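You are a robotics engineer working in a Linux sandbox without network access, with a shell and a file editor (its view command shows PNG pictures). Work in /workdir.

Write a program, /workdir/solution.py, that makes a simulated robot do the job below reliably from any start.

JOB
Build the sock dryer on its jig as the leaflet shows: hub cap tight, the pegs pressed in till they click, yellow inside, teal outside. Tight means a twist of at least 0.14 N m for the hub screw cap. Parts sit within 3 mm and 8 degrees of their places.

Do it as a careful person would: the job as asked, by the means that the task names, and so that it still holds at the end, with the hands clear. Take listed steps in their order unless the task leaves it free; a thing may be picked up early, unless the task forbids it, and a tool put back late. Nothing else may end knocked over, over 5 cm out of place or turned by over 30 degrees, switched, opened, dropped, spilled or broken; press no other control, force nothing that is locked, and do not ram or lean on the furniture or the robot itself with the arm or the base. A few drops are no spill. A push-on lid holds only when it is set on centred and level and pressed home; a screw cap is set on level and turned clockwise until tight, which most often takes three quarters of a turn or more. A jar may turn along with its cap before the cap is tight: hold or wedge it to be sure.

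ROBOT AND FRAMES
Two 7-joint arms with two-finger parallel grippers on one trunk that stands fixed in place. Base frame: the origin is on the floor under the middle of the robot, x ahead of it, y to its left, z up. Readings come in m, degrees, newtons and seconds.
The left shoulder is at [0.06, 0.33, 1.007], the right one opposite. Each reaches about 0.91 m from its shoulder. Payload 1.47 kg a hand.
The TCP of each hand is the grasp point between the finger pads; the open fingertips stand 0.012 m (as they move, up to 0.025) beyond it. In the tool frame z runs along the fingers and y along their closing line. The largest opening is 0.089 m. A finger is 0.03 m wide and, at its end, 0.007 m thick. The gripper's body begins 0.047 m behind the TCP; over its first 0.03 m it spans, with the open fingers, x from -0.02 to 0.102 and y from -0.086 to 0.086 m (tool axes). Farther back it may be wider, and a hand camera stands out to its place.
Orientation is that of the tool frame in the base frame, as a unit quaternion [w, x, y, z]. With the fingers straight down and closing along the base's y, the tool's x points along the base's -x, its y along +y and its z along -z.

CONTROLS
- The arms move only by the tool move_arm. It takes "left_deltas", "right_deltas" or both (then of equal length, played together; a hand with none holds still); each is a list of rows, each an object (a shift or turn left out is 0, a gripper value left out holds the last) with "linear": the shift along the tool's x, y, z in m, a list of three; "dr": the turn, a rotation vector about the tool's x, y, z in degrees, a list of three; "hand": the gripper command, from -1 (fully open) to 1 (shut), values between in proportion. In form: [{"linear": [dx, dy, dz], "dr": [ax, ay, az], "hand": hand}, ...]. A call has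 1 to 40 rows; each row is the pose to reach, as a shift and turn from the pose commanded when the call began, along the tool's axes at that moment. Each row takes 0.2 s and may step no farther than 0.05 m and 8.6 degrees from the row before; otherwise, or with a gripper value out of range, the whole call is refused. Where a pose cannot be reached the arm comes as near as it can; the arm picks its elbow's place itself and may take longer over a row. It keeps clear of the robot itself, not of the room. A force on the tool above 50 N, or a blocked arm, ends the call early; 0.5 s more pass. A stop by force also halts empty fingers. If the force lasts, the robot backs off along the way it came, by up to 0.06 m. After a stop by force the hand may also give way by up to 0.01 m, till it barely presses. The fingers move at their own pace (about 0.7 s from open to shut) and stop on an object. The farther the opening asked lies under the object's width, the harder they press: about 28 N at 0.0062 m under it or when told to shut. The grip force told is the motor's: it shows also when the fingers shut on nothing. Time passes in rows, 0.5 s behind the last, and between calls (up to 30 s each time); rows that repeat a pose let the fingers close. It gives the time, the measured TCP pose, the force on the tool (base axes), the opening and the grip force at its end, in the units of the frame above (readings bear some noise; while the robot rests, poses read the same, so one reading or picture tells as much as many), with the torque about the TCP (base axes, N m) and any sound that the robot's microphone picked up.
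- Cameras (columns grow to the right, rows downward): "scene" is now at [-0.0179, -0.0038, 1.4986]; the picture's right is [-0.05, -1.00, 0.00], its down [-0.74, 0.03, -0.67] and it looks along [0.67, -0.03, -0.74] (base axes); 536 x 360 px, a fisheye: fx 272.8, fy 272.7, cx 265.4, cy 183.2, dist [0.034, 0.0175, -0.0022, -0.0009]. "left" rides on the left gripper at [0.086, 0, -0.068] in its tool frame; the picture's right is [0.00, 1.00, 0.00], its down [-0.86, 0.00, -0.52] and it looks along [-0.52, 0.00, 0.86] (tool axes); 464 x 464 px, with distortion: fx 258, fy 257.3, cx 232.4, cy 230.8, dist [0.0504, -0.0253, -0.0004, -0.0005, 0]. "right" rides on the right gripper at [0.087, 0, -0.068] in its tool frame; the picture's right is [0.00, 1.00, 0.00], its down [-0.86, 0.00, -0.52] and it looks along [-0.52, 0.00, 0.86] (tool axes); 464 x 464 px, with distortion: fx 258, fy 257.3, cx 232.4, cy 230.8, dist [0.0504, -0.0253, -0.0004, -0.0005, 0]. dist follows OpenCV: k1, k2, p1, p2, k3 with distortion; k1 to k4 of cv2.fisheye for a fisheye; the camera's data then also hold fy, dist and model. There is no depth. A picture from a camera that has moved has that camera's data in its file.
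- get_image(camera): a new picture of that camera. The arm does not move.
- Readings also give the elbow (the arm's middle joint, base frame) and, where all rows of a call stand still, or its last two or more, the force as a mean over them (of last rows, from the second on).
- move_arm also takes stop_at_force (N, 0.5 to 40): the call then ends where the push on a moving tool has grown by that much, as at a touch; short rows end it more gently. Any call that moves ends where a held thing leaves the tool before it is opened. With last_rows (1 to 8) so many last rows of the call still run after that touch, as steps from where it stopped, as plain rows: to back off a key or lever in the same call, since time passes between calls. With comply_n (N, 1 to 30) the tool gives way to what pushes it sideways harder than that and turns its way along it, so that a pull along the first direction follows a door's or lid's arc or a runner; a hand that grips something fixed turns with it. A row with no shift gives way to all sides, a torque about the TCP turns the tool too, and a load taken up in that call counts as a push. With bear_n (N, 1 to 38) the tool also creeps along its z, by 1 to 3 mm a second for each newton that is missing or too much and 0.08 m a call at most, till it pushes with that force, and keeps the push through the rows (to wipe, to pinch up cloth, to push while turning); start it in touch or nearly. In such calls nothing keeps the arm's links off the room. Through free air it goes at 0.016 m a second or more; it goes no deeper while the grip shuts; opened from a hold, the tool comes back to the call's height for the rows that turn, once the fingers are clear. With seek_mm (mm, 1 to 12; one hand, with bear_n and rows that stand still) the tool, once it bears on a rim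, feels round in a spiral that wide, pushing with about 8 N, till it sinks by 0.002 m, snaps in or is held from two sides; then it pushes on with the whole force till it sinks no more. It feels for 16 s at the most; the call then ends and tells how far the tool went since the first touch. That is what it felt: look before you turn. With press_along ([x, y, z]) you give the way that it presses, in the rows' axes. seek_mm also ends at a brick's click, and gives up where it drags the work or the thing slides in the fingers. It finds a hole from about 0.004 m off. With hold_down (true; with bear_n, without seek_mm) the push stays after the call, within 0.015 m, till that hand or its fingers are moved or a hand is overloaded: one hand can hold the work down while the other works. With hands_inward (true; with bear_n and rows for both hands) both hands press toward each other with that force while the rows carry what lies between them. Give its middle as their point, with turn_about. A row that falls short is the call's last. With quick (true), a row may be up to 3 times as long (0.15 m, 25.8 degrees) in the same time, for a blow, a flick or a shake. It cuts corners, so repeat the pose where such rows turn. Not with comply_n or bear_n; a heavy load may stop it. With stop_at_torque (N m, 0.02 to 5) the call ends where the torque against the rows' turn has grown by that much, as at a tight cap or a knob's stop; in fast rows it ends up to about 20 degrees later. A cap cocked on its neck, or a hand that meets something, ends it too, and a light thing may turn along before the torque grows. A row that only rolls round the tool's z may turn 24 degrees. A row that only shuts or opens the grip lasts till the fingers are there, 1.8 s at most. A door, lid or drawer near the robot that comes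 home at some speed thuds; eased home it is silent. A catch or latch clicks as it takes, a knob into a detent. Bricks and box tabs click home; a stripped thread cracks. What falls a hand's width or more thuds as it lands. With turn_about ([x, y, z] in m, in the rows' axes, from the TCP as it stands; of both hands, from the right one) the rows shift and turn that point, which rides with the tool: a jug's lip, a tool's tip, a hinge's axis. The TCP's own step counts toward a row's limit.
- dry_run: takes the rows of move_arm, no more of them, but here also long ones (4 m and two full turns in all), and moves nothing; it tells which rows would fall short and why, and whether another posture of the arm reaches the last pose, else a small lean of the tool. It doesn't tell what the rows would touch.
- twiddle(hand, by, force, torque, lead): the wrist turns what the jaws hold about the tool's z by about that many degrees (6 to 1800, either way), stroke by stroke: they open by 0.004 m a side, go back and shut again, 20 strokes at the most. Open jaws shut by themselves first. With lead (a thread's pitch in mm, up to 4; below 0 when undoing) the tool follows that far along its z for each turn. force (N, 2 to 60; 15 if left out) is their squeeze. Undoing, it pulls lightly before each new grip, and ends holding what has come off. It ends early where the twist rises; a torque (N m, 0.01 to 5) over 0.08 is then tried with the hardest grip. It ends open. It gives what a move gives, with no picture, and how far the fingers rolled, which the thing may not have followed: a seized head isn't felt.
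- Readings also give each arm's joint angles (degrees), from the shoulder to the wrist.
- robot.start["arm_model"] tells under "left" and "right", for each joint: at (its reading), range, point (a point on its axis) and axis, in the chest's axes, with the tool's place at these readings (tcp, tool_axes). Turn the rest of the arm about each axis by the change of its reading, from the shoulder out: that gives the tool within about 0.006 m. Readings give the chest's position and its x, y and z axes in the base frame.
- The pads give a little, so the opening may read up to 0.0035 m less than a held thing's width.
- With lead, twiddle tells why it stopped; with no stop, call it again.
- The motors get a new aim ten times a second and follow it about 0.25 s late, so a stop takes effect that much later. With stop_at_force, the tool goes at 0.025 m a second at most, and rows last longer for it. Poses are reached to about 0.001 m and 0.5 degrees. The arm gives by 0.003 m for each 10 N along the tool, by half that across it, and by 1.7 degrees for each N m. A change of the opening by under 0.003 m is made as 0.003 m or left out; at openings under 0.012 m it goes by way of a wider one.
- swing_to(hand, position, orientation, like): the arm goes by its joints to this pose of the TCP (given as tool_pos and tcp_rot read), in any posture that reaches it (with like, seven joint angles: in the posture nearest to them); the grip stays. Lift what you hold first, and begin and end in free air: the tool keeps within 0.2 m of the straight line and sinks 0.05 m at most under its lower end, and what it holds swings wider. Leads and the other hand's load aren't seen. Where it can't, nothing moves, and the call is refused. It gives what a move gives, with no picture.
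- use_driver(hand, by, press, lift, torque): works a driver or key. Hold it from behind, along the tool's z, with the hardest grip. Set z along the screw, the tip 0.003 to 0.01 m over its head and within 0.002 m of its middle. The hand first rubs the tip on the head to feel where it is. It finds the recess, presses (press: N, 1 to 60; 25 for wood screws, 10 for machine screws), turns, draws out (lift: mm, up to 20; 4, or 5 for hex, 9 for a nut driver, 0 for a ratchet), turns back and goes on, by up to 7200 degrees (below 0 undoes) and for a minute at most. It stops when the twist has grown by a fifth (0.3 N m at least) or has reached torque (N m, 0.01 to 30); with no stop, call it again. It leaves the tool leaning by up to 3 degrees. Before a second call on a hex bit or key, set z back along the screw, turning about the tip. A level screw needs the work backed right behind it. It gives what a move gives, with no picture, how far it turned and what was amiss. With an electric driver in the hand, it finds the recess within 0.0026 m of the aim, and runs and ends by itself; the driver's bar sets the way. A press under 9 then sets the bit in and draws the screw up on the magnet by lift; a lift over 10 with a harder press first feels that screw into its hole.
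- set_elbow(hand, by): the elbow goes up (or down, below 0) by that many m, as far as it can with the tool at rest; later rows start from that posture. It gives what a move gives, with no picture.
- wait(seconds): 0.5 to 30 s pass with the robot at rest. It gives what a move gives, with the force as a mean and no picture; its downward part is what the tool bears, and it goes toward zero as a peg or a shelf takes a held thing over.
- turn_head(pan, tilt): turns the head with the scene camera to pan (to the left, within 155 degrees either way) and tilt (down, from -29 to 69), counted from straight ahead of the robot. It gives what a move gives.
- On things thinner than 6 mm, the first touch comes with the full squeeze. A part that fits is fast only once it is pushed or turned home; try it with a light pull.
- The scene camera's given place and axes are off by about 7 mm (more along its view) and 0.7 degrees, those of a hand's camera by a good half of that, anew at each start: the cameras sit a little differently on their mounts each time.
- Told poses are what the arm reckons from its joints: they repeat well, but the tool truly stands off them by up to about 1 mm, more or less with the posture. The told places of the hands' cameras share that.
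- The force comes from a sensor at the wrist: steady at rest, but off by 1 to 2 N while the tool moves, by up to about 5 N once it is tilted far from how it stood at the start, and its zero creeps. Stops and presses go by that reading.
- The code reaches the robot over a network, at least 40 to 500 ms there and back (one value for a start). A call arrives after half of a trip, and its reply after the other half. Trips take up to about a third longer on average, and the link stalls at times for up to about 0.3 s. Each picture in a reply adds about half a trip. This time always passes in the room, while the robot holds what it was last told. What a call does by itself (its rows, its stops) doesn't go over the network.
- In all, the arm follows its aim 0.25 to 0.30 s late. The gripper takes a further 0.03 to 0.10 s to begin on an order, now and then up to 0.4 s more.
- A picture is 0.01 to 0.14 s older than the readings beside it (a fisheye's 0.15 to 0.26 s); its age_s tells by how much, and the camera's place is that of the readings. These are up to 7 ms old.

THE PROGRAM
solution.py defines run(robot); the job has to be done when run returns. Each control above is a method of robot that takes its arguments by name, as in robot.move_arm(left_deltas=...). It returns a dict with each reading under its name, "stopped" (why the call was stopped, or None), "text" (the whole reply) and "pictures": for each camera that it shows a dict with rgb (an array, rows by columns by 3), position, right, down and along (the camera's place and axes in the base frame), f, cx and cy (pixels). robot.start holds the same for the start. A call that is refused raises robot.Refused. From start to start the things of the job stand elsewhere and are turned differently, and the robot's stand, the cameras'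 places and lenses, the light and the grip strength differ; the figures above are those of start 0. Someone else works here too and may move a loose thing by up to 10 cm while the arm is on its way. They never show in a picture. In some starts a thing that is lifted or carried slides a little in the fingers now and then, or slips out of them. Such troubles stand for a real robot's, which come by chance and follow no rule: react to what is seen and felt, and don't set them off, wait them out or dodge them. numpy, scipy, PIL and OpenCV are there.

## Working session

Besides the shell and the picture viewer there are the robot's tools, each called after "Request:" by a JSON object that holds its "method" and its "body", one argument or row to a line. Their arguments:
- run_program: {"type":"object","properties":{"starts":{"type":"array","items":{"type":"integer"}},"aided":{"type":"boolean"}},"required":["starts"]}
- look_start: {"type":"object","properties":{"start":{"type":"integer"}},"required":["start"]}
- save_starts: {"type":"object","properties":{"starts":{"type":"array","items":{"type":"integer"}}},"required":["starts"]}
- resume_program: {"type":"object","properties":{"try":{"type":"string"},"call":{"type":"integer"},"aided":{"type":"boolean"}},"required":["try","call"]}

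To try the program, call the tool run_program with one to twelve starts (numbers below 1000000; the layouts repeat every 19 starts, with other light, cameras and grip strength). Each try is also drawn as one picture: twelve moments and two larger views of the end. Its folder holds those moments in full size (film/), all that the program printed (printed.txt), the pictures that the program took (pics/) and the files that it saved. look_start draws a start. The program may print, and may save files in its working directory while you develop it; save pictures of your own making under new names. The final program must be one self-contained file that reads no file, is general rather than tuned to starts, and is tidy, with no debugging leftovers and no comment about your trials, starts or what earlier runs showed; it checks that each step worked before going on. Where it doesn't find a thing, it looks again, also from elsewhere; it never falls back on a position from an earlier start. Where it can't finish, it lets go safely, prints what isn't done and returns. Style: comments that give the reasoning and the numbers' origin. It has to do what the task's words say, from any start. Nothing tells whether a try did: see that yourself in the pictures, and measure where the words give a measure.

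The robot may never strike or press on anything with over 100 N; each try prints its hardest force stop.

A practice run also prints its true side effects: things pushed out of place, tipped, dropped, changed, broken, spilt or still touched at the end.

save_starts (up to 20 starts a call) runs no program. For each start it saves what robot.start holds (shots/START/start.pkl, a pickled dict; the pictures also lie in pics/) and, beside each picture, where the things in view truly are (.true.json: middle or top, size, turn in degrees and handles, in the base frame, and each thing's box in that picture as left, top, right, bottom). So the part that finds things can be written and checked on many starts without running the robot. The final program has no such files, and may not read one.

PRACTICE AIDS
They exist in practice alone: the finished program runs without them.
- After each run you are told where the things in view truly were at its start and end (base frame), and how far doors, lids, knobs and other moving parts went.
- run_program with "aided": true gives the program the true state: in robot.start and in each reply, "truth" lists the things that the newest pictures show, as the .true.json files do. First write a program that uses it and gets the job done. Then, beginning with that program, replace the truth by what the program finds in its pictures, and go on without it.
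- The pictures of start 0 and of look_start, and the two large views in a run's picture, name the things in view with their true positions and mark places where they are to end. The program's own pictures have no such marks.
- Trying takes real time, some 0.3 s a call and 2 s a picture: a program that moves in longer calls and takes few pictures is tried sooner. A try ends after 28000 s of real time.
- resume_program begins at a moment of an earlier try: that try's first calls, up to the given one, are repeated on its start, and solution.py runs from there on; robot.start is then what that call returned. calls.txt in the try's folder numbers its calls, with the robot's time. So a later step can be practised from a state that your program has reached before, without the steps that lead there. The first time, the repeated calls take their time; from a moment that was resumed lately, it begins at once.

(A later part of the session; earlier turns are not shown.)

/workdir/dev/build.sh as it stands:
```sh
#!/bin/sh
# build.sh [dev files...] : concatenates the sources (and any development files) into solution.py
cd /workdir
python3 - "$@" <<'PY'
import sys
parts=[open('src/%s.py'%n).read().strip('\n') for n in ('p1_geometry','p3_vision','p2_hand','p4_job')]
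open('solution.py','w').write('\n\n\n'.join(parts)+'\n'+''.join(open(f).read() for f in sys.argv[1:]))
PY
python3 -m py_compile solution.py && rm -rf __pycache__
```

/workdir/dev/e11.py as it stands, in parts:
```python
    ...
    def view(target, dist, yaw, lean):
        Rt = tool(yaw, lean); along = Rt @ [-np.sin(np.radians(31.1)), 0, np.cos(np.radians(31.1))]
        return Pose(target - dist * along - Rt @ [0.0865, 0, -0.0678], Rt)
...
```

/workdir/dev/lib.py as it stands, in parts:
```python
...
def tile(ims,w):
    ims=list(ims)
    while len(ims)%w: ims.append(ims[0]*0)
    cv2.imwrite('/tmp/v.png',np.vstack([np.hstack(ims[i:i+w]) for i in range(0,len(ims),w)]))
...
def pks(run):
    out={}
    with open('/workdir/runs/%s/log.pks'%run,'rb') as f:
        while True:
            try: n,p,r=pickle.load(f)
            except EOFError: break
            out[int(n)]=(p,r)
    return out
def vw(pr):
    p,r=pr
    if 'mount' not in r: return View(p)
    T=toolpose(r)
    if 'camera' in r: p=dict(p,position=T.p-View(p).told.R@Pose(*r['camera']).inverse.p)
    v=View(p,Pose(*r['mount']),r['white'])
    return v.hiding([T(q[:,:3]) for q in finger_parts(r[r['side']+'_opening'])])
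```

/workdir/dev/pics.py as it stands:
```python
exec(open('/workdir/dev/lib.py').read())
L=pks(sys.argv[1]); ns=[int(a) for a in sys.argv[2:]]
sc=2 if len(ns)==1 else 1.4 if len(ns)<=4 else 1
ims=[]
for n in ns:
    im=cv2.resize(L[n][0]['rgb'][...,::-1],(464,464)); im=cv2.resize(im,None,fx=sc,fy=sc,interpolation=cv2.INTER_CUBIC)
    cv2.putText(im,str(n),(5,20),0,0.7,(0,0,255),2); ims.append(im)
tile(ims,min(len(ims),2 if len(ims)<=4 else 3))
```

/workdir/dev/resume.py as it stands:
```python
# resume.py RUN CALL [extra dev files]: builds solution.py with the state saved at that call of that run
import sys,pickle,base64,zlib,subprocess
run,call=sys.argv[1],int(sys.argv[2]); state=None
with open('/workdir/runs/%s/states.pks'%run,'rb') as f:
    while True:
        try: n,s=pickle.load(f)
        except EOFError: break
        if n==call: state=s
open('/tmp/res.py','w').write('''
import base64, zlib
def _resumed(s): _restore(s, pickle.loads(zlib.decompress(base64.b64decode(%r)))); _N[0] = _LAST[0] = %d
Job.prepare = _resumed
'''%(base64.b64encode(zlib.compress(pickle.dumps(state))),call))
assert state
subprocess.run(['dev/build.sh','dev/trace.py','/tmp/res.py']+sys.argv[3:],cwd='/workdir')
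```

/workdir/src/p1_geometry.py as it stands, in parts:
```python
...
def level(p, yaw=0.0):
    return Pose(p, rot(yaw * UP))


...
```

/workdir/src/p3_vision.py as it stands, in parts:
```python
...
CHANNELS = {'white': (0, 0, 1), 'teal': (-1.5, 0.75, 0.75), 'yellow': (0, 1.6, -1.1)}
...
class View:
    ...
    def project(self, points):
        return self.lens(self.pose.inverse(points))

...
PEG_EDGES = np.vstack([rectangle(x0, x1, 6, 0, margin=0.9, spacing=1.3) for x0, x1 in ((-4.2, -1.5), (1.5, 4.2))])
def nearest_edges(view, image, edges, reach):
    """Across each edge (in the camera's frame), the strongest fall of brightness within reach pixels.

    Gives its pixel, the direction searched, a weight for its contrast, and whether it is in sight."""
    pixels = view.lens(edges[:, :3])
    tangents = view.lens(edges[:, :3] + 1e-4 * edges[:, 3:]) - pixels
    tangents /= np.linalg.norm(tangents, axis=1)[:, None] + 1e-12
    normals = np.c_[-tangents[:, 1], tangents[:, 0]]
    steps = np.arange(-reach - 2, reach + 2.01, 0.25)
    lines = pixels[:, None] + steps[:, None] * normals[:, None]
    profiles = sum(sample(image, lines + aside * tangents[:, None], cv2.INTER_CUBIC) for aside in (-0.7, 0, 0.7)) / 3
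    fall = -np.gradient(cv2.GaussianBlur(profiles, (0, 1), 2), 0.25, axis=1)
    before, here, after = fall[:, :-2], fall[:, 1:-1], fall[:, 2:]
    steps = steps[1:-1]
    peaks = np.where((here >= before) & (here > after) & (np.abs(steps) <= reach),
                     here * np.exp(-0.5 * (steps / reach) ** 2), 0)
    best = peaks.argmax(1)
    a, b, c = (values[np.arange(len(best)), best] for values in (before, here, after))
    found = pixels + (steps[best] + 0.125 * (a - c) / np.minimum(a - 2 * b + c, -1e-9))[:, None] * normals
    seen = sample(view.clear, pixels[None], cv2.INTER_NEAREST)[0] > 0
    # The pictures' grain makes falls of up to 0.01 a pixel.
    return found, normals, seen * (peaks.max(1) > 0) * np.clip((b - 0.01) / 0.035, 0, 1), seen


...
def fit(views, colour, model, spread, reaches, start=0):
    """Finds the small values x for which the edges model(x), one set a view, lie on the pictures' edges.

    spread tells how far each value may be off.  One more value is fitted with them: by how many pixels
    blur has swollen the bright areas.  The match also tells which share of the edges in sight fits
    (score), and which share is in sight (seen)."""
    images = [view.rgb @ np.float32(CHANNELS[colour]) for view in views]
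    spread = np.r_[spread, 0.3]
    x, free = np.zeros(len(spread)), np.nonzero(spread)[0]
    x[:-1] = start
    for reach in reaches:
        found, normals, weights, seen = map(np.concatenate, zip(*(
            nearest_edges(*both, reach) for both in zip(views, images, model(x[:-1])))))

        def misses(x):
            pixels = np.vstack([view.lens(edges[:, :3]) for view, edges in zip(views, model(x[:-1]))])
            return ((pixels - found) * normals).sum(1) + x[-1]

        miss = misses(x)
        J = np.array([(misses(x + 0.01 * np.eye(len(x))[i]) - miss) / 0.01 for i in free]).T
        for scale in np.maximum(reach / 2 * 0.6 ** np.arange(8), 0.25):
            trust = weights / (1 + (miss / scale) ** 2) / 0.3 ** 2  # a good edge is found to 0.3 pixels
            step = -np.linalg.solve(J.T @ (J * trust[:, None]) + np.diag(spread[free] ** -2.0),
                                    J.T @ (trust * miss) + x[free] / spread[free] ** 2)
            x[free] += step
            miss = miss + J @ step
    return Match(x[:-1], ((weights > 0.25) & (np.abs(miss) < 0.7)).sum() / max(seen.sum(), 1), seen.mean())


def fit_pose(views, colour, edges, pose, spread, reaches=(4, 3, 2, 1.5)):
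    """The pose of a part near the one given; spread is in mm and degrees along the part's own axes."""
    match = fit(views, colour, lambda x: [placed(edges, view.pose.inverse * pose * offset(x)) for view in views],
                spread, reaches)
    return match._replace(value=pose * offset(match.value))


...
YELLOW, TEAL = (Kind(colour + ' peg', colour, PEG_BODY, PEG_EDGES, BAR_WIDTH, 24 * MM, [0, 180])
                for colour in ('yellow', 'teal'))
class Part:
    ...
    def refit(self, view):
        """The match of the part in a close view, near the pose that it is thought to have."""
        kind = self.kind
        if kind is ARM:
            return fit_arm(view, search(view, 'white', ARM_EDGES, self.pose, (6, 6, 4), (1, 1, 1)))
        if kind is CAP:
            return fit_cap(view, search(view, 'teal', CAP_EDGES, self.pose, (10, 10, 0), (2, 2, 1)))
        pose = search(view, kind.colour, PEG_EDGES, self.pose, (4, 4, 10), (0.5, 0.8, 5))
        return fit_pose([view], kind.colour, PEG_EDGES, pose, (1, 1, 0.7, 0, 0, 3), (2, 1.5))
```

Request:
{"method": "run_program", "body": {
  "starts": [0],
  "aided": true
}}

```text
start 0: the program ran to its end; ended at 1013 s after 493 calls; force stops 0; side effects: none; picture: runs/019_start0/film.png
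truly, at the start (base frame, m): sock dryer arm middle [0.555, 0.327, 0.739], turned 78.0 degrees; sock dryer arm middle [0.614, 0.26, 0.739], turned 85.0 degrees; sock dryer arm middle [0.663, 0.357, 0.739], turned 92.0 degrees; sock dryer arm middle [0.729, 0.306, 0.739], turned 90.0 degrees; sock dryer arm middle [0.775, 0.288, 0.739], turned 86.0 degrees; sock dryer arm middle [0.831, 0.285, 0.739], turned 77.0 degrees; yellow sock peg middle [0.604, -0.228, 0.767], turned 0.0 degrees; teal sock peg middle [0.712, -0.228, 0.767], turned 0.0 degrees; yellow sock peg middle [0.604, -0.27, 0.767], turned 0.0 degrees; teal sock peg middle [0.712, -0.27, 0.767], turned 0.0 degrees; yellow sock peg middle [0.604, -0.312, 0.767], turned 0.0 degrees; teal sock peg middle [0.712, -0.312, 0.767], turned 0.0 degrees; yellow sock peg middle [0.658, -0.228, 0.767], turned 0.0 degrees; teal sock peg middle [0.766, -0.228, 0.767], turned 0.0 degrees; yellow sock peg middle [0.658, -0.27, 0.767], turned 0.0 degrees; teal sock peg middle [0.766, -0.27, 0.767], turned 0.0 degrees
truly, at the end (base frame, m): sock dryer arm middle [0.71, -0.058, 0.817], turned -89.0 degrees; sock dryer arm middle [0.71, 0.121, 0.817], turned 90.0 degrees; sock dryer arm middle [0.787, 0.075, 0.817], turned 30.0 degrees; sock dryer arm middle [0.632, 0.076, 0.817], turned 150.0 degrees; sock dryer arm middle [0.632, -0.014, 0.817], turned -149.0 degrees; sock dryer arm middle [0.787, -0.014, 0.817], turned -30.0 degrees; yellow sock peg middle [0.789, 0.076, 0.846], turned 30.0 degrees; teal sock peg middle [0.712, -0.228, 0.767], turned 0.0 degrees; yellow sock peg middle [0.789, -0.015, 0.846], turned -30.0 degrees; teal sock peg middle [0.712, -0.27, 0.767], turned 0.0 degrees; yellow sock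 peg middle [0.71, 0.123, 0.846], turned 90.0 degrees; teal sock peg middle [0.712, -0.312, 0.767], turned 0.0 degrees; yellow sock peg middle [0.658, -0.228, 0.767], turned 0.0 degrees; teal sock peg middle [0.766, -0.228, 0.767], turned 0.0 degrees; yellow sock peg middle [0.658, -0.27, 0.767], turned 0.0 degrees; teal sock peg middle [0.766, -0.27, 0.767], turned 0.0 degrees
Looking again, as the yellow peg is not where it was.
Looking again, as the yellow peg is not where it was.
Looking again, as the yellow peg is not where it was.
Giving up, as the yellow peg is not where it was.
```

```bash
cd /workdir; cat > dev/tr.sh <<'E'
#!/bin/sh
# tr.sh RUN [from] [to]: the trace without calls and pictures
awk -v a=${2:-0} -v b=${3:-99999} '{n=substr($1,2)+0} n>=a && n<=b' /workdir/runs/$1/trace.txt | grep -v '^#[0-9]*      \|  picture ' | cut -c1-170
E
cat > dev/tc.sh <<'E'
#!/bin/sh
awk -v a=${2:-0} -v b=${3:-99999} '{n=substr($1,2)+0} n>=a && n<=b' /workdir/runs/$1/trace.txt | sed "s/{'stop_at_force': \([0-9]*\)}/s\1/; s/the force on the tool changed.*//" | cut -c1-190
E
chmod +x dev/*.sh; dev/tr.sh 019_start0 | grep -v '  fit '
```

```text
#22 calibrate -> ('left', True, array([ 0.4, -2.5, -1.3]), array([ 3.,  4., -2.]), '[710.4  30.1 825.2]/-30.0')
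#38 calibrate -> ('right', True, array([1.1, 1.9, 2.1]), array([-3.,  6., -0.]), '[710.2  30.1 825.2]/-29.9')
#57 survey -> t t t y y t y t y y t y c[ 886.5 -146.4  729.5]/0.0 a[542.6 263.5 730. ]/78.5 a[729.4 241.7 729.8]/90.3 a[665.7 293.  730.3]/92.2 a[816.6 222.8 730.3]/77.1 
#57 fit_one STATE 56 arm t=115
#57 plan -> ('arm', 'left', '[542.6 263.5 730. ]/78.5', 'slot -90', 'yaw 79', 'lean', 25, 0)
#61 measure -> (True, '[542.4 263.9 729.4]/78.5')
#67 hold [0.2 0.2 0.2] [-0. -0.  0.]
#72 hold [-0. -0. -0.] [0.  0.1 0.1]
#72 hub_shift -> [ 0.  -0.3  0. ]
#75 lower -> -0.2 goal [710.1 -31.3 838.6]/-89.9
#80 fit_one STATE 79 arm t=162
#80 plan -> ('arm', 'left', '[608.4 196.2 729.9]/85.4', 'slot 90', 'yaw -95', 'lean', 0, 0)
#85 measure -> (True, '[608.4 195.7 729.6]/85.3')
#91 hold [-0.6 -0.1  0.5] [ 0.   0.2 -0.1]
#95 hold [-0.1  0.   0. ] [ 0.  0. -0.]
#95 hub_shift -> [ 0.2  0.3 -0. ]
#98 lower -> 0.5 goal [710.3  91.9 834.1]/-90.0
#103 fit_one STATE 102 arm t=202
#103 plan -> ('arm', 'left', '[665.7 293.  730.3]/92.2', 'slot 30', 'yaw 92', 'lean', 25, 0)
#107 measure -> (True, '[665.  293.4 729.5]/92.1')
#113 hold [-0.1 -0.   0.2] [0.  0.1 0. ]
#118 hold [-0.  -0.   0.1] [-0.   0.1  0. ]
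#118 hub_shift -> [0.8 1.2 0.1]
#121 lower -> 0.0 goal [764.1  61.9 838.2]/30.0
#126 fit_one STATE 125 arm t=242
#126 plan -> ('arm', 'left', '[729.4 241.7 729.8]/90.3', 'slot 150', 'yaw -90', 'lean', 10, 0)
#130 measure -> (True, '[729.2 241.1 729.4]/90.2')
#136 hold [-0.4  0.   0.5] [ 0.   0.2 -0. ]
#140 hold [ 0.3  0.  -0.2] [-0. -0.  0.]
#140 hub_shift -> [0.8 1.  0.3]
#143 lower -> -0.6 goal [658.3  61.5 836.5]/-29.9
#148 fit_one STATE 147 arm t=281
#148 plan -> ('arm', 'left', '[770.  224.4 729.9]/85.8', 'slot -150', 'yaw -94', 'lean', 0, 0)
#153 measure -> (True, '[769.7 223.7 729.3]/85.7')
#159 hold [-0.4  0.   0.6] [0.  0.2 0.1]
#163 hold [ 0.6 -0.1 -0.6] [-0.  -0.2  0. ]
#163 hub_shift -> [1.  1.  0.4]
#166 lower -> -0.5 goal [658.3   0.3 834.3]/30.0
#171 fit_one STATE 170 arm t=321
#171 plan -> None
#177 measure -> (True, '[816.6 222.6 729.4]/77.1')
#187 rake -> (True, '[706.5 270.7 729.8]/74.8', '[704.  287.8 730.3]/77.1')
#187 fit_one STATE 186 arm t=358
#187 plan -> ('arm', 'left', '[706.5 270.7 729.8]/74.8', 'slot -30', 'yaw 75', 'lean', 20, 0)
#191 measure -> (True, '[706.  270.8 729.5]/74.8')
#197 hold [-0.1 -0.   0.2] [ 0.  -0.1 -0.1]
#202 hold [-0. -0.  0.] [ 0.   0.1 -0. ]
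#202 hub_shift -> [1.7 1.  1. ]
#205 lower -> -1.2 goal [764.5   0.8 839. ]/-30.0
#210 fit_one STATE 209 cap t=400
#210 plan -> ('cap', 'right', '[ 886.5 -146.4  729.5]/0.0', 'slot -30', 'yaw 30', 'lean', 44, 30)
#215 measure -> (True, '[ 887.3 -146.2  729.4]/0.0')
#222 hold [0.3 0.3 0.2] [0. 0. 0.]
#226 hold [-0.1  0.   0. ] [-0.  0.  0.]
#226 hub_shift -> [0.3 0.8 1.4]
#229 lower -> -1.4 goal [704.8  27.4 865.6]/30.1
#232 tighten STATE 232  t=441
#308 tighten -> 
#308 fit_one STATE 308 yellow peg t=659
#308 plan -> ('yellow peg', 'right', '[ 603.8 -311.9  799.7]/-0.2', 'slot 90', 'yaw -0', 'lean', 48, 0)
#313 measure -> (True, '[ 604.1 -311.9  800.3]/-0.0')
#319 hold [0. 0. 0.] [0. 0. 0.]
#324 hold [0. 0. 0.] [0. 0. 0.]
#324 fit_seated_arm -> [ 1.8 -0.7  0.3]/0.3
#328 lower -> 8.5 goal [710.4 115.6 883.4]/90.4
#339 press -> (True, 'dz -0.4', array([-1.1, -0.2, 23.6]))
#343 fit_one STATE 343 yellow peg t=717
#343 plan -> ('yellow peg', 'right', '[ 603.8 -269.8  799.9]/-0.3', 'slot -30', 'yaw -0', 'lean', 48, 0)
#348 measure -> (True, '[ 604.1 -270.   800.5]/0.0')
#354 hold [0. 0. 0.] [0. 0. 0.]
#359 hold [0. 0. 0.] [0. 0. 0.]
#359 fit_seated_arm -> [-1.7  0.5  0.2]/-0.2
#363 lower -> 8.4 goal [781.7 -10.9 883.3]/-30.0
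#373 press -> (True, 'dz 0.2', array([ 0.6, -1.2, 20.6]))
#377 fit_one STATE 377 yellow peg t=772
#377 plan -> ('yellow peg', 'right', '[ 603.8 -228.   799.7]/-0.2', 'slot 30', 'yaw -0', 'lean', 36, 0)
#381 measure -> (True, '[ 604.2 -227.8  799.5]/0.0')
#387 hold [0. 0. 0.] [0. 0. 0.]
#391 hold [0. 0. 0.] [0. 0. 0.]
#391 fit_seated_arm -> [0.3 1.4 0.1]/-1.0
#395 lower -> 7.1 goal [788.1  75.4 881.5]/29.0
#406 press -> (True, 'dz -0.9', array([-0.1, -1.1, 20.1]))
#410 fit_one STATE 410 yellow peg t=824
#410 plan -> ('yellow peg', 'right', '[ 657.8 -312.   799.7]/0.0', 'slot -90', 'yaw 0', 'lean', 9, 180)
#414 measure TROUBLE the yellow peg is not where it was
#414 fit_one TROUBLE the yellow peg is not where it was
#436 survey -> t t t y y t y t t
#436 fit_one STATE 435 yellow peg t=878
#436 plan -> ('yellow peg', 'right', '[ 657.9 -312.1  799.7]/0.9', 'slot -90', 'yaw 1', 'lean', 9, 180)
#441 measure TROUBLE the yellow peg is not where it was
#441 fit_one TROUBLE the yellow peg is not where it was
#462 survey -> t t t t y y y t t
#462 fit_one STATE 461 yellow peg t=939
#462 plan -> ('yellow peg', 'right', '[ 657.9 -312.1  799.6]/0.8', 'slot -90', 'yaw 1', 'lean', 9, 180)
#467 measure TROUBLE the yellow peg is not where it was
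#467 fit_one TROUBLE the yellow peg is not where it was
#488 survey -> t t t y y t y t t
#488 fit_one STATE 487 yellow peg t=999
#488 plan -> ('yellow peg', 'right', '[ 657.7 -312.2  799.7]/-0.2', 'slot -90', 'yaw -0', 'lean', 9, 180)
#493 measure TROUBLE the yellow peg is not where it was
#493 fit_one TROUBLE the yellow peg is not where it was
```

```bash
cd /workdir; dev/tr.sh 019_start0 308 415 | grep '  fit '; dev/tc.sh 019_start0 285 308; python3 dev/pics.py 019_start0 414 313 319 324
```

```text
#313   fit [-0.1  0.1  0.5  0.   0.   0.1] 0.81 1.00
#324   fit [ 1.8 -0.7  0.3  0.   0.   0.3] 1.00 0.59
#348   fit [-0.2 -0.3  0.5  0.   0.   0.3] 0.79 1.00
#359   fit [-1.7  0.5  0.2  0.   0.  -0.2] 1.00 0.61
#381   fit [-0.1  0.1 -0.2  0.   0.   0.2] 0.94 1.00
#391   fit [ 0.3  1.4  0.1  0.   0.  -1. ] 1.00 0.68
#414   fit [-0.2  0.8  0.1  0.   0.  -0.2] 0.42 1.00
#285      move_ l 2  [710.   31.8 858.2] F [ 0.1 -0.4 -0.3] Tz 0.02 w 0.032 
#286      move_ l 36 {'stop_at_torque': 0.12} [710.2  31.8 857.6] F [-0.6 -0.7 -0.6] Tz 0.04 w 0.032 
#287      move_ l 2  [710.2  31.8 857.5] F [-0.1 -0.3 -0.6] Tz 0.02 w 0.0428 
#288      move_ l 2  [709.4  32.5 887.3] F [ 0.1 -0.4 -0.5] Tz 0.01 w 0.0428 
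#289      move_ l 1  [708.8  32.6 907.1] F [-0.5 -0.4 -0.4] Tz 0.02 w 0.0428 
#290      swing l 0  [709.6  32.  903.1] F [ 0.  -0.1  0. ] Tz 0.01 w 0.0428 
#292   picture left
#292   fit [-0.1  0.8 -1.6  0.   0.   0. ] 1.00 1.00
#293      move_ l 1  [709.3  33.2 887. ] F [-0.8  0.  -0.2] Tz 0.02 w 0.0428 
#294      move_ l 7 s6 [709.6  33.  856.2] F [ 0.1 -0.1 -0.2] Tz 0.02 w 0.0428 
#295      move_ l 16  [709.5  32.7 856.1] F [ 0.4  0.3 -0.7] Tz 0.02 w 0.0428 
#296      move_ l 2  [709.9  32.6 857.2] F [ 1.  -1.4  0.3] Tz 0.03 w 0.0316 
#297      move_ l 36 {'stop_at_torque': 0.12} [709.9  32.1 856.8] F [ 0.9 -2.3  0.9] Tz 0.0 w 0.0316 ['stopped in row 35 (left hand): the torque grew by the amount asked; the commanded pose 
#298      move_ l 1  [710.3  31.9 856.8] F [ 0.9 -3.1 -0.2] Tz 0.13 w 0.0316 
#299      move_ l 1  [710.1  31.9 856.9] F [ 1.6 -3.1  0.3] Tz 0.15 w 0.0316 
#300      move_ l 1  [710.3  32.  856.9] F [ 1.4 -2.5  0. ] Tz 0.16 w 0.0316 
#301      move_ l 1  [710.1  32.2 857. ] F [ 2.2 -2.9  0.5] Tz 0.16 w 0.0316 
#302      move_ l 1  [710.   32.3 857. ] F [ 1.6 -1.9  1.3] Tz 0.2 w 0.0316 
#303      move_ l 1  [710.2  32.3 856.9] F [ 1.9 -2.6  1.4] Tz 0.21 w 0.0316 
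#304      move_ l 1  [710.   32.3 856.9] F [ 1.8 -2.4  1.1] Tz 0.22 w 0.0316 
#305      move_ l 1  [710.3  32.2 856.9] F [ 2.3 -1.9  0.4] Tz 0.23 w 0.0316 
#306      move_ l 1  [710.4  32.2 856.8] F [ 0.5 -1.5 -0.1] Tz 0.06 w 0.0316 
#307      move_ l 2  [710.4  32.2 856.8] F [-0.5 -0.2 -0.5] Tz 0.03 w 0.0435 
#308      move_ l 2  [710.2  32.4 887.2] F [-0.2 -0.7 -0.5] Tz 0.02 w 0.0435 
#308 tighten -> 
#308 fit_one STATE 308 yellow peg t=659
#308 plan -> ('yellow peg', 'right', '[ 603.8 -311.9  799.7]/-0.2', 'slot 90', 'yaw -0', 'lean', 48, 0)
```

View /tmp/v.png

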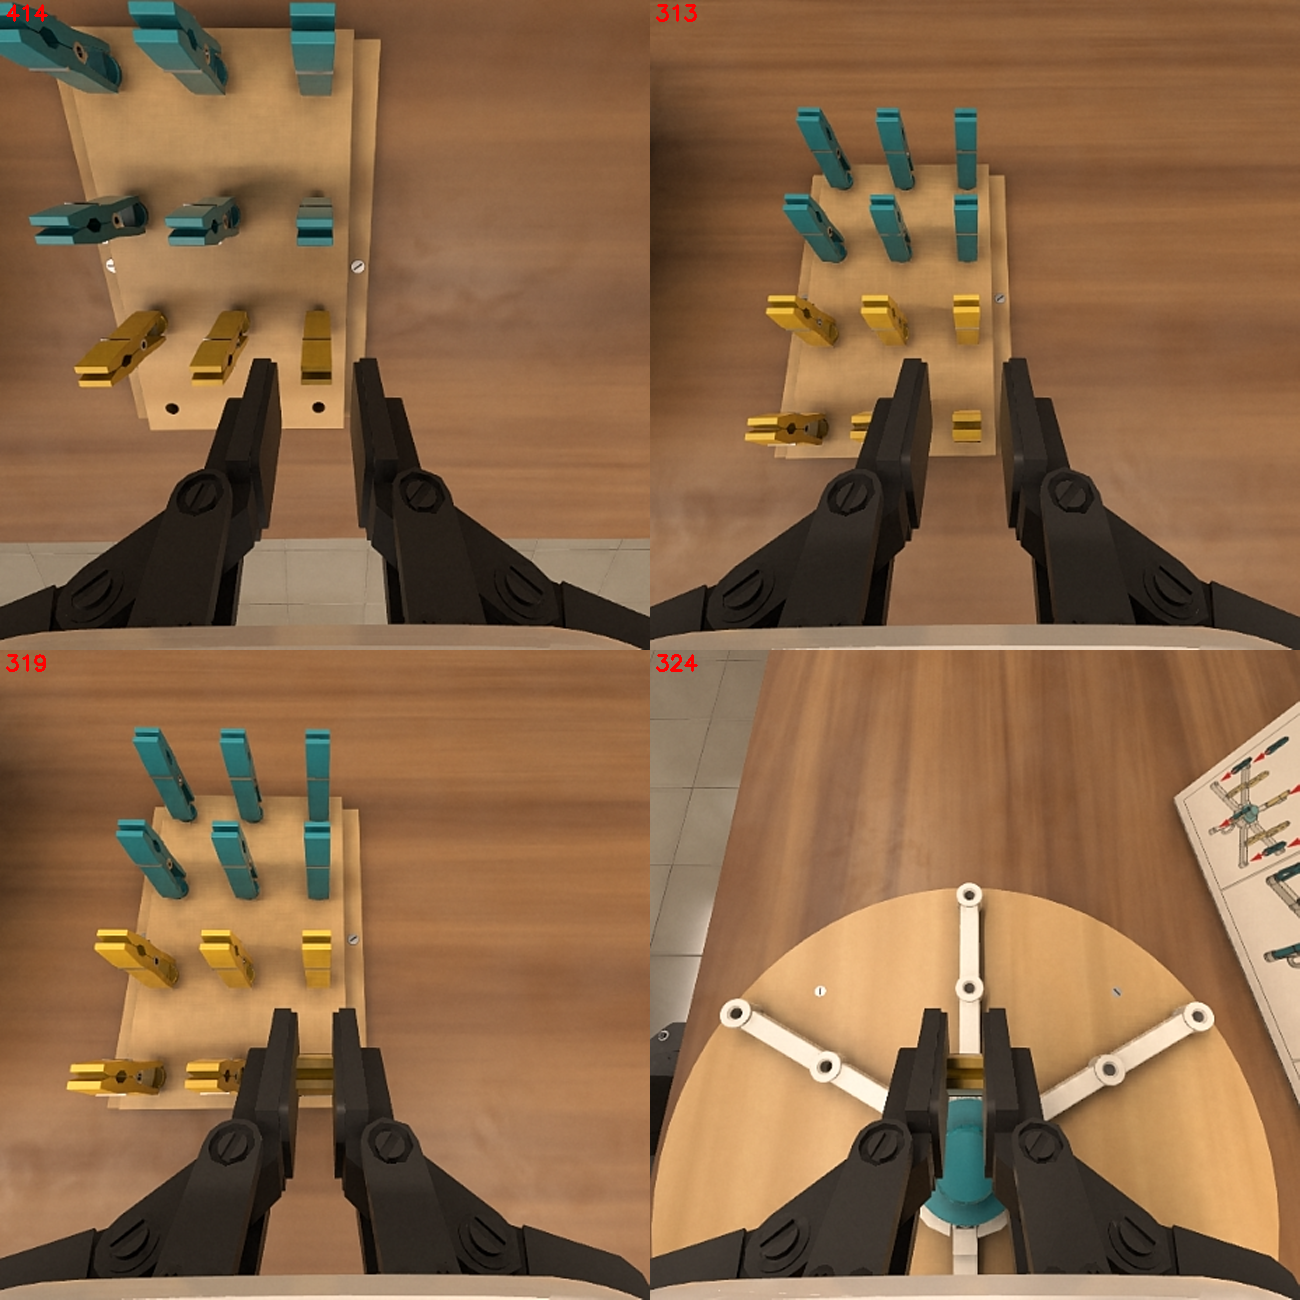

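```bash
cd /workdir; cat > /tmp/a.py <<'E'
exec(open('/workdir/dev/lib.py').read())
L=pks('019_start0')
pegs=[(x,y,'yellow' if x<.7 else 'teal') for x in (.604,.658,.712,.766) for y in (-.228,-.27,-.312)]
ims=[]
for ch in ((0,1.6,-1.1),(1,1,-2.2),(1,1,-2.8),(0.5,1.5,-2.6),(2,0,-3)):
  CHANNELS['yellow']=ch; out=[]
  for n,gone in ((313,0),(348,1),(381,2),(414,3),(441,3),(44,0),(41,0)):
    v=vw(L[n])
    for x,y,c in pegs:
        if c!='yellow' or (x<.61 and (-.312,-.27,-.228).index(y)<gone): continue
        m=Part(YELLOW,level([x+.001,y-.001,.7997],3)).refit(v)
        if m.seen>.9: out.append([n,*((m.value.p-[x,y,.8])*1000),m.value.yaw,m.score])
  o=np.array(out); print(ch,len(o),'mean',o[:,1:].mean(0),'sd',o[:,1:].std(0),'low',np.sort(o[:,5])[:8])
v=vw(L[414]); u=v.project(np.array([.658,-.312,.8])).astype(int)
for r in range(-14,14): print(r,v.rgb[u[1]+r,u[0]],end=' ')
c=cv2.resize(np.uint8(np.clip(v.rgb[u[1]-60:u[1]+30,u[0]-45:u[0]+45,::-1]*220,0,255)),None,fx=7,fy=7,interpolation=cv2.INTER_CUBIC)
for p in v.project(level([.658,-.312,.8])(PEG_EDGES[:,:3])): cv2.circle(c,tuple(np.int32((p-[u[0]-45,u[1]-60]+.5)*7)),2,(0,0,255),-1)
v=vw(L[324]); d=cv2.resize(np.uint8(np.clip(v.rgb[250:340,180:270,::-1]*300,0,255)),None,fx=7,fy=7,interpolation=cv2.INTER_CUBIC)
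tile([c,d],2)
E
python3 /tmp/a.py
```

```text
(0, 1.6, -1.1) 31 mean [ 0.01  0.   -0.1  -0.15  0.94] sd [0.19 0.31 0.2  0.22 0.15] low [0.37 0.42 0.79 0.81 0.94 0.94 0.94 0.96]
(1, 1, -2.2) 31 mean [ 0.1   0.17 -0.1   0.21  0.72] sd [0.8  0.8  0.31 2.42 0.13] low [0.44 0.46 0.46 0.56 0.6  0.6  0.62 0.63]
(1, 1, -2.8) 31 mean [ 0.04 -0.03 -0.14  0.09  0.81] sd [1.91 0.77 0.32 1.06 0.08] low [0.63 0.69 0.69 0.71 0.71 0.73 0.75 0.77]
(0.5, 1.5, -2.6) 31 mean [-0.05  0.14 -0.12  0.03  0.77] sd [1.67 0.79 0.31 1.27 0.11] low [0.56 0.58 0.6  0.6  0.63 0.65 0.67 0.71]
(2, 0, -3) 31 mean [-0.66  0.03 -0.18  0.1   0.77] sd [2.31 0.89 0.26 0.93 0.07] low [0.65 0.67 0.69 0.69 0.69 0.71 0.71 0.71]
-14 [0.54 0.4  0.09] -13 [0.55 0.42 0.1 ] -12 [0.56 0.42 0.11] -11 [0.55 0.41 0.1 ] -10 [0.55 0.41 0.09] -9 [0.57 0.43 0.11] -8 [0.57 0.43 0.12] -7 [0.55 0.42 0.12] -6 [0.5  0.39 0.1 ] -5 [0.5  0.39 0.11] -4 [0.53 0.43 0.19] -3 [0.35 0.27 0.08] -2 [0.15 0.07 0.  ] -1 [0.16 0.11 0.  ] 0 [0.17 0.12 0.01] 1 [0.18 0.12 0.  ] 2 [0.2  0.11 0.  ] 3 [0.52 0.43 0.24] 4 [0.55 0.44 0.2 ] 5 [0.55 0.43 0.18] 6 [0.57 0.45 0.21] 7 [0.75 0.62 0.43] 8 [0.77 0.63 0.45] 9 [0.76 0.62 0.45] 10 [0.77 0.64 0.45] 11 [0.78 0.64 0.46] 12 [0.78 0.64 0.46] 13 [0.8  0.66 0.47] 
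```

View /tmp/v.png

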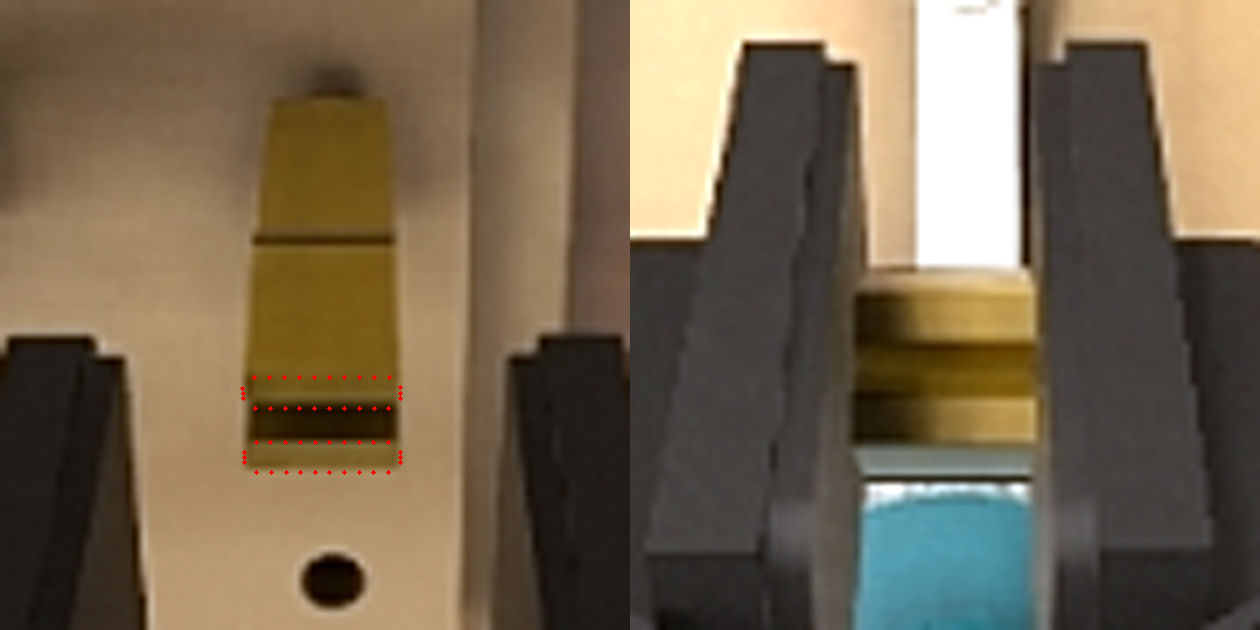

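```bash
cd /workdir; cat > dev/sub.py <<'E'
def sub(f,a,b):
    f={'g':'/workdir/src/p1_geometry.py','h':'/workdir/src/p2_hand.py','v':'/workdir/src/p3_vision.py','j':'/workdir/src/p4_job.py','t':'/workdir/dev/trace.py'}.get(f,f)
    s=open(f).read(); assert s.count(a)==1,(f,a,s.count(a))
    open(f,'w').write(s.replace(a,b))
def span(f,a,b,new):
    "replaces from a up to (not including) b"
    f={'g':'/workdir/src/p1_geometry.py','h':'/workdir/src/p2_hand.py','v':'/workdir/src/p3_vision.py','j':'/workdir/src/p4_job.py','t':'/workdir/dev/trace.py'}.get(f,f)
    s=open(f).read(); assert s.count(a)==1,(f,a,s.count(a)); i=s.index(a); k=s.index(b,i+1) if b else len(s)
    open(f,'w').write(s[:i]+new+s[k:])
E
python3 - <<'E'
exec(open('/workdir/dev/sub.py').read())
sub('v','''    fall = -np.gradient(cv2.GaussianBlur(profiles, (0, 1), 2), 0.25, axis=1)
''','''    fall = -np.gradient(cv2.GaussianBlur(profiles, (0, 1), 2), 0.25, axis=1)
    if image.ndim == 3:  # any change of colour counts
        fall = np.linalg.norm(fall, axis=2)
''')
sub('v',"images = [view.rgb @ np.float32(CHANNELS[colour]) for view in views]","images = [view.rgb @ np.float32(CHANNELS[colour]) if colour else view.rgb for view in views]")
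sub('v',"return fit_pose([view], kind.colour, PEG_EDGES, pose, (1, 1, 0.7, 0, 0, 3), (2, 1.5))","return fit_pose([view], None, PEG_EDGES, pose, (1, 1, 0.7, 0, 0, 3), (2, 1.5))")
E
cat > /tmp/a.py <<'E'
exec(open('/workdir/dev/lib.py').read())
L=pks('019_start0')
pegs=[(x,y,'yellow' if x<.7 else 'teal') for x in (.604,.658,.712,.766) for y in (-.228,-.27,-.312)]
for K in (YELLOW,TEAL):
  out=[];bad=[]
  for n,gone in ((313,0),(348,1),(381,2),(414,3),(441,3),(44,0),(41,0)):
    v=vw(L[n])
    for x,y,c in pegs:
        if c!=K.colour: continue
        m=Part(K,level([x+.001,y-.001,.7997],3)).refit(v)
        if (x<.61 and (-.312,-.27,-.228).index(y)<gone): bad.append(m.score); continue
        if m.seen>.9: out.append([n,*((m.value.p-[x,y,.8])*1000),m.value.yaw,m.score])
  o=np.array(out); print(len(o),'mean',o[:,1:].mean(0),'sd',o[:,1:].std(0),'low',np.sort(o[:,5])[:8],np.array(bad))
  print(o[np.abs(o[:,1:4]).max(1)>.6])
E
python3 /tmp/a.py
```

```text
31 mean [ 0.03  0.04 -0.05 -0.14  0.99] sd [0.21 0.19 0.19 0.31 0.02] low [0.88 0.96 0.96 0.96 0.98 0.98 0.98 0.98] [0.24 0.19 0.19 0.02 0.   0.19 0.02 0.   0.17]
[]
35 mean [-0.33  0.11 -0.1   0.1   0.96] sd [0.27 0.35 0.23 0.47 0.06] low [0.75 0.83 0.85 0.87 0.88 0.94 0.94 0.94] []
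[[313.    -0.68  -0.05  -0.26  -0.3    1.  ]
 [348.    -0.69  -0.25  -0.36   0.26   1.  ]
 [348.    -0.64  -0.08  -0.31   0.06   1.  ]
 [348.    -0.75   0.16  -0.09  -0.54   1.  ]
 [381.    -0.31   0.72   0.38   0.7    0.96]
 [381.    -0.63   0.25   0.03  -0.12   0.88]
 [381.    -0.16   0.66  -0.2    0.02   1.  ]
 [414.     0.    -0.69   0.12  -0.15   1.  ]
 [ 41.    -0.69   0.34  -0.18  -0.54   1.  ]
 [ 41.    -0.62   0.51  -0.08   0.76   0.94]
 [ 41.    -0.88   0.52  -0.14   0.4    1.  ]
 [ 41.    -0.67   0.55  -0.22   0.64   1.  ]]
```

```bash
cd /workdir; dev/build.sh dev/trace.py
```

```text
(no output)
```

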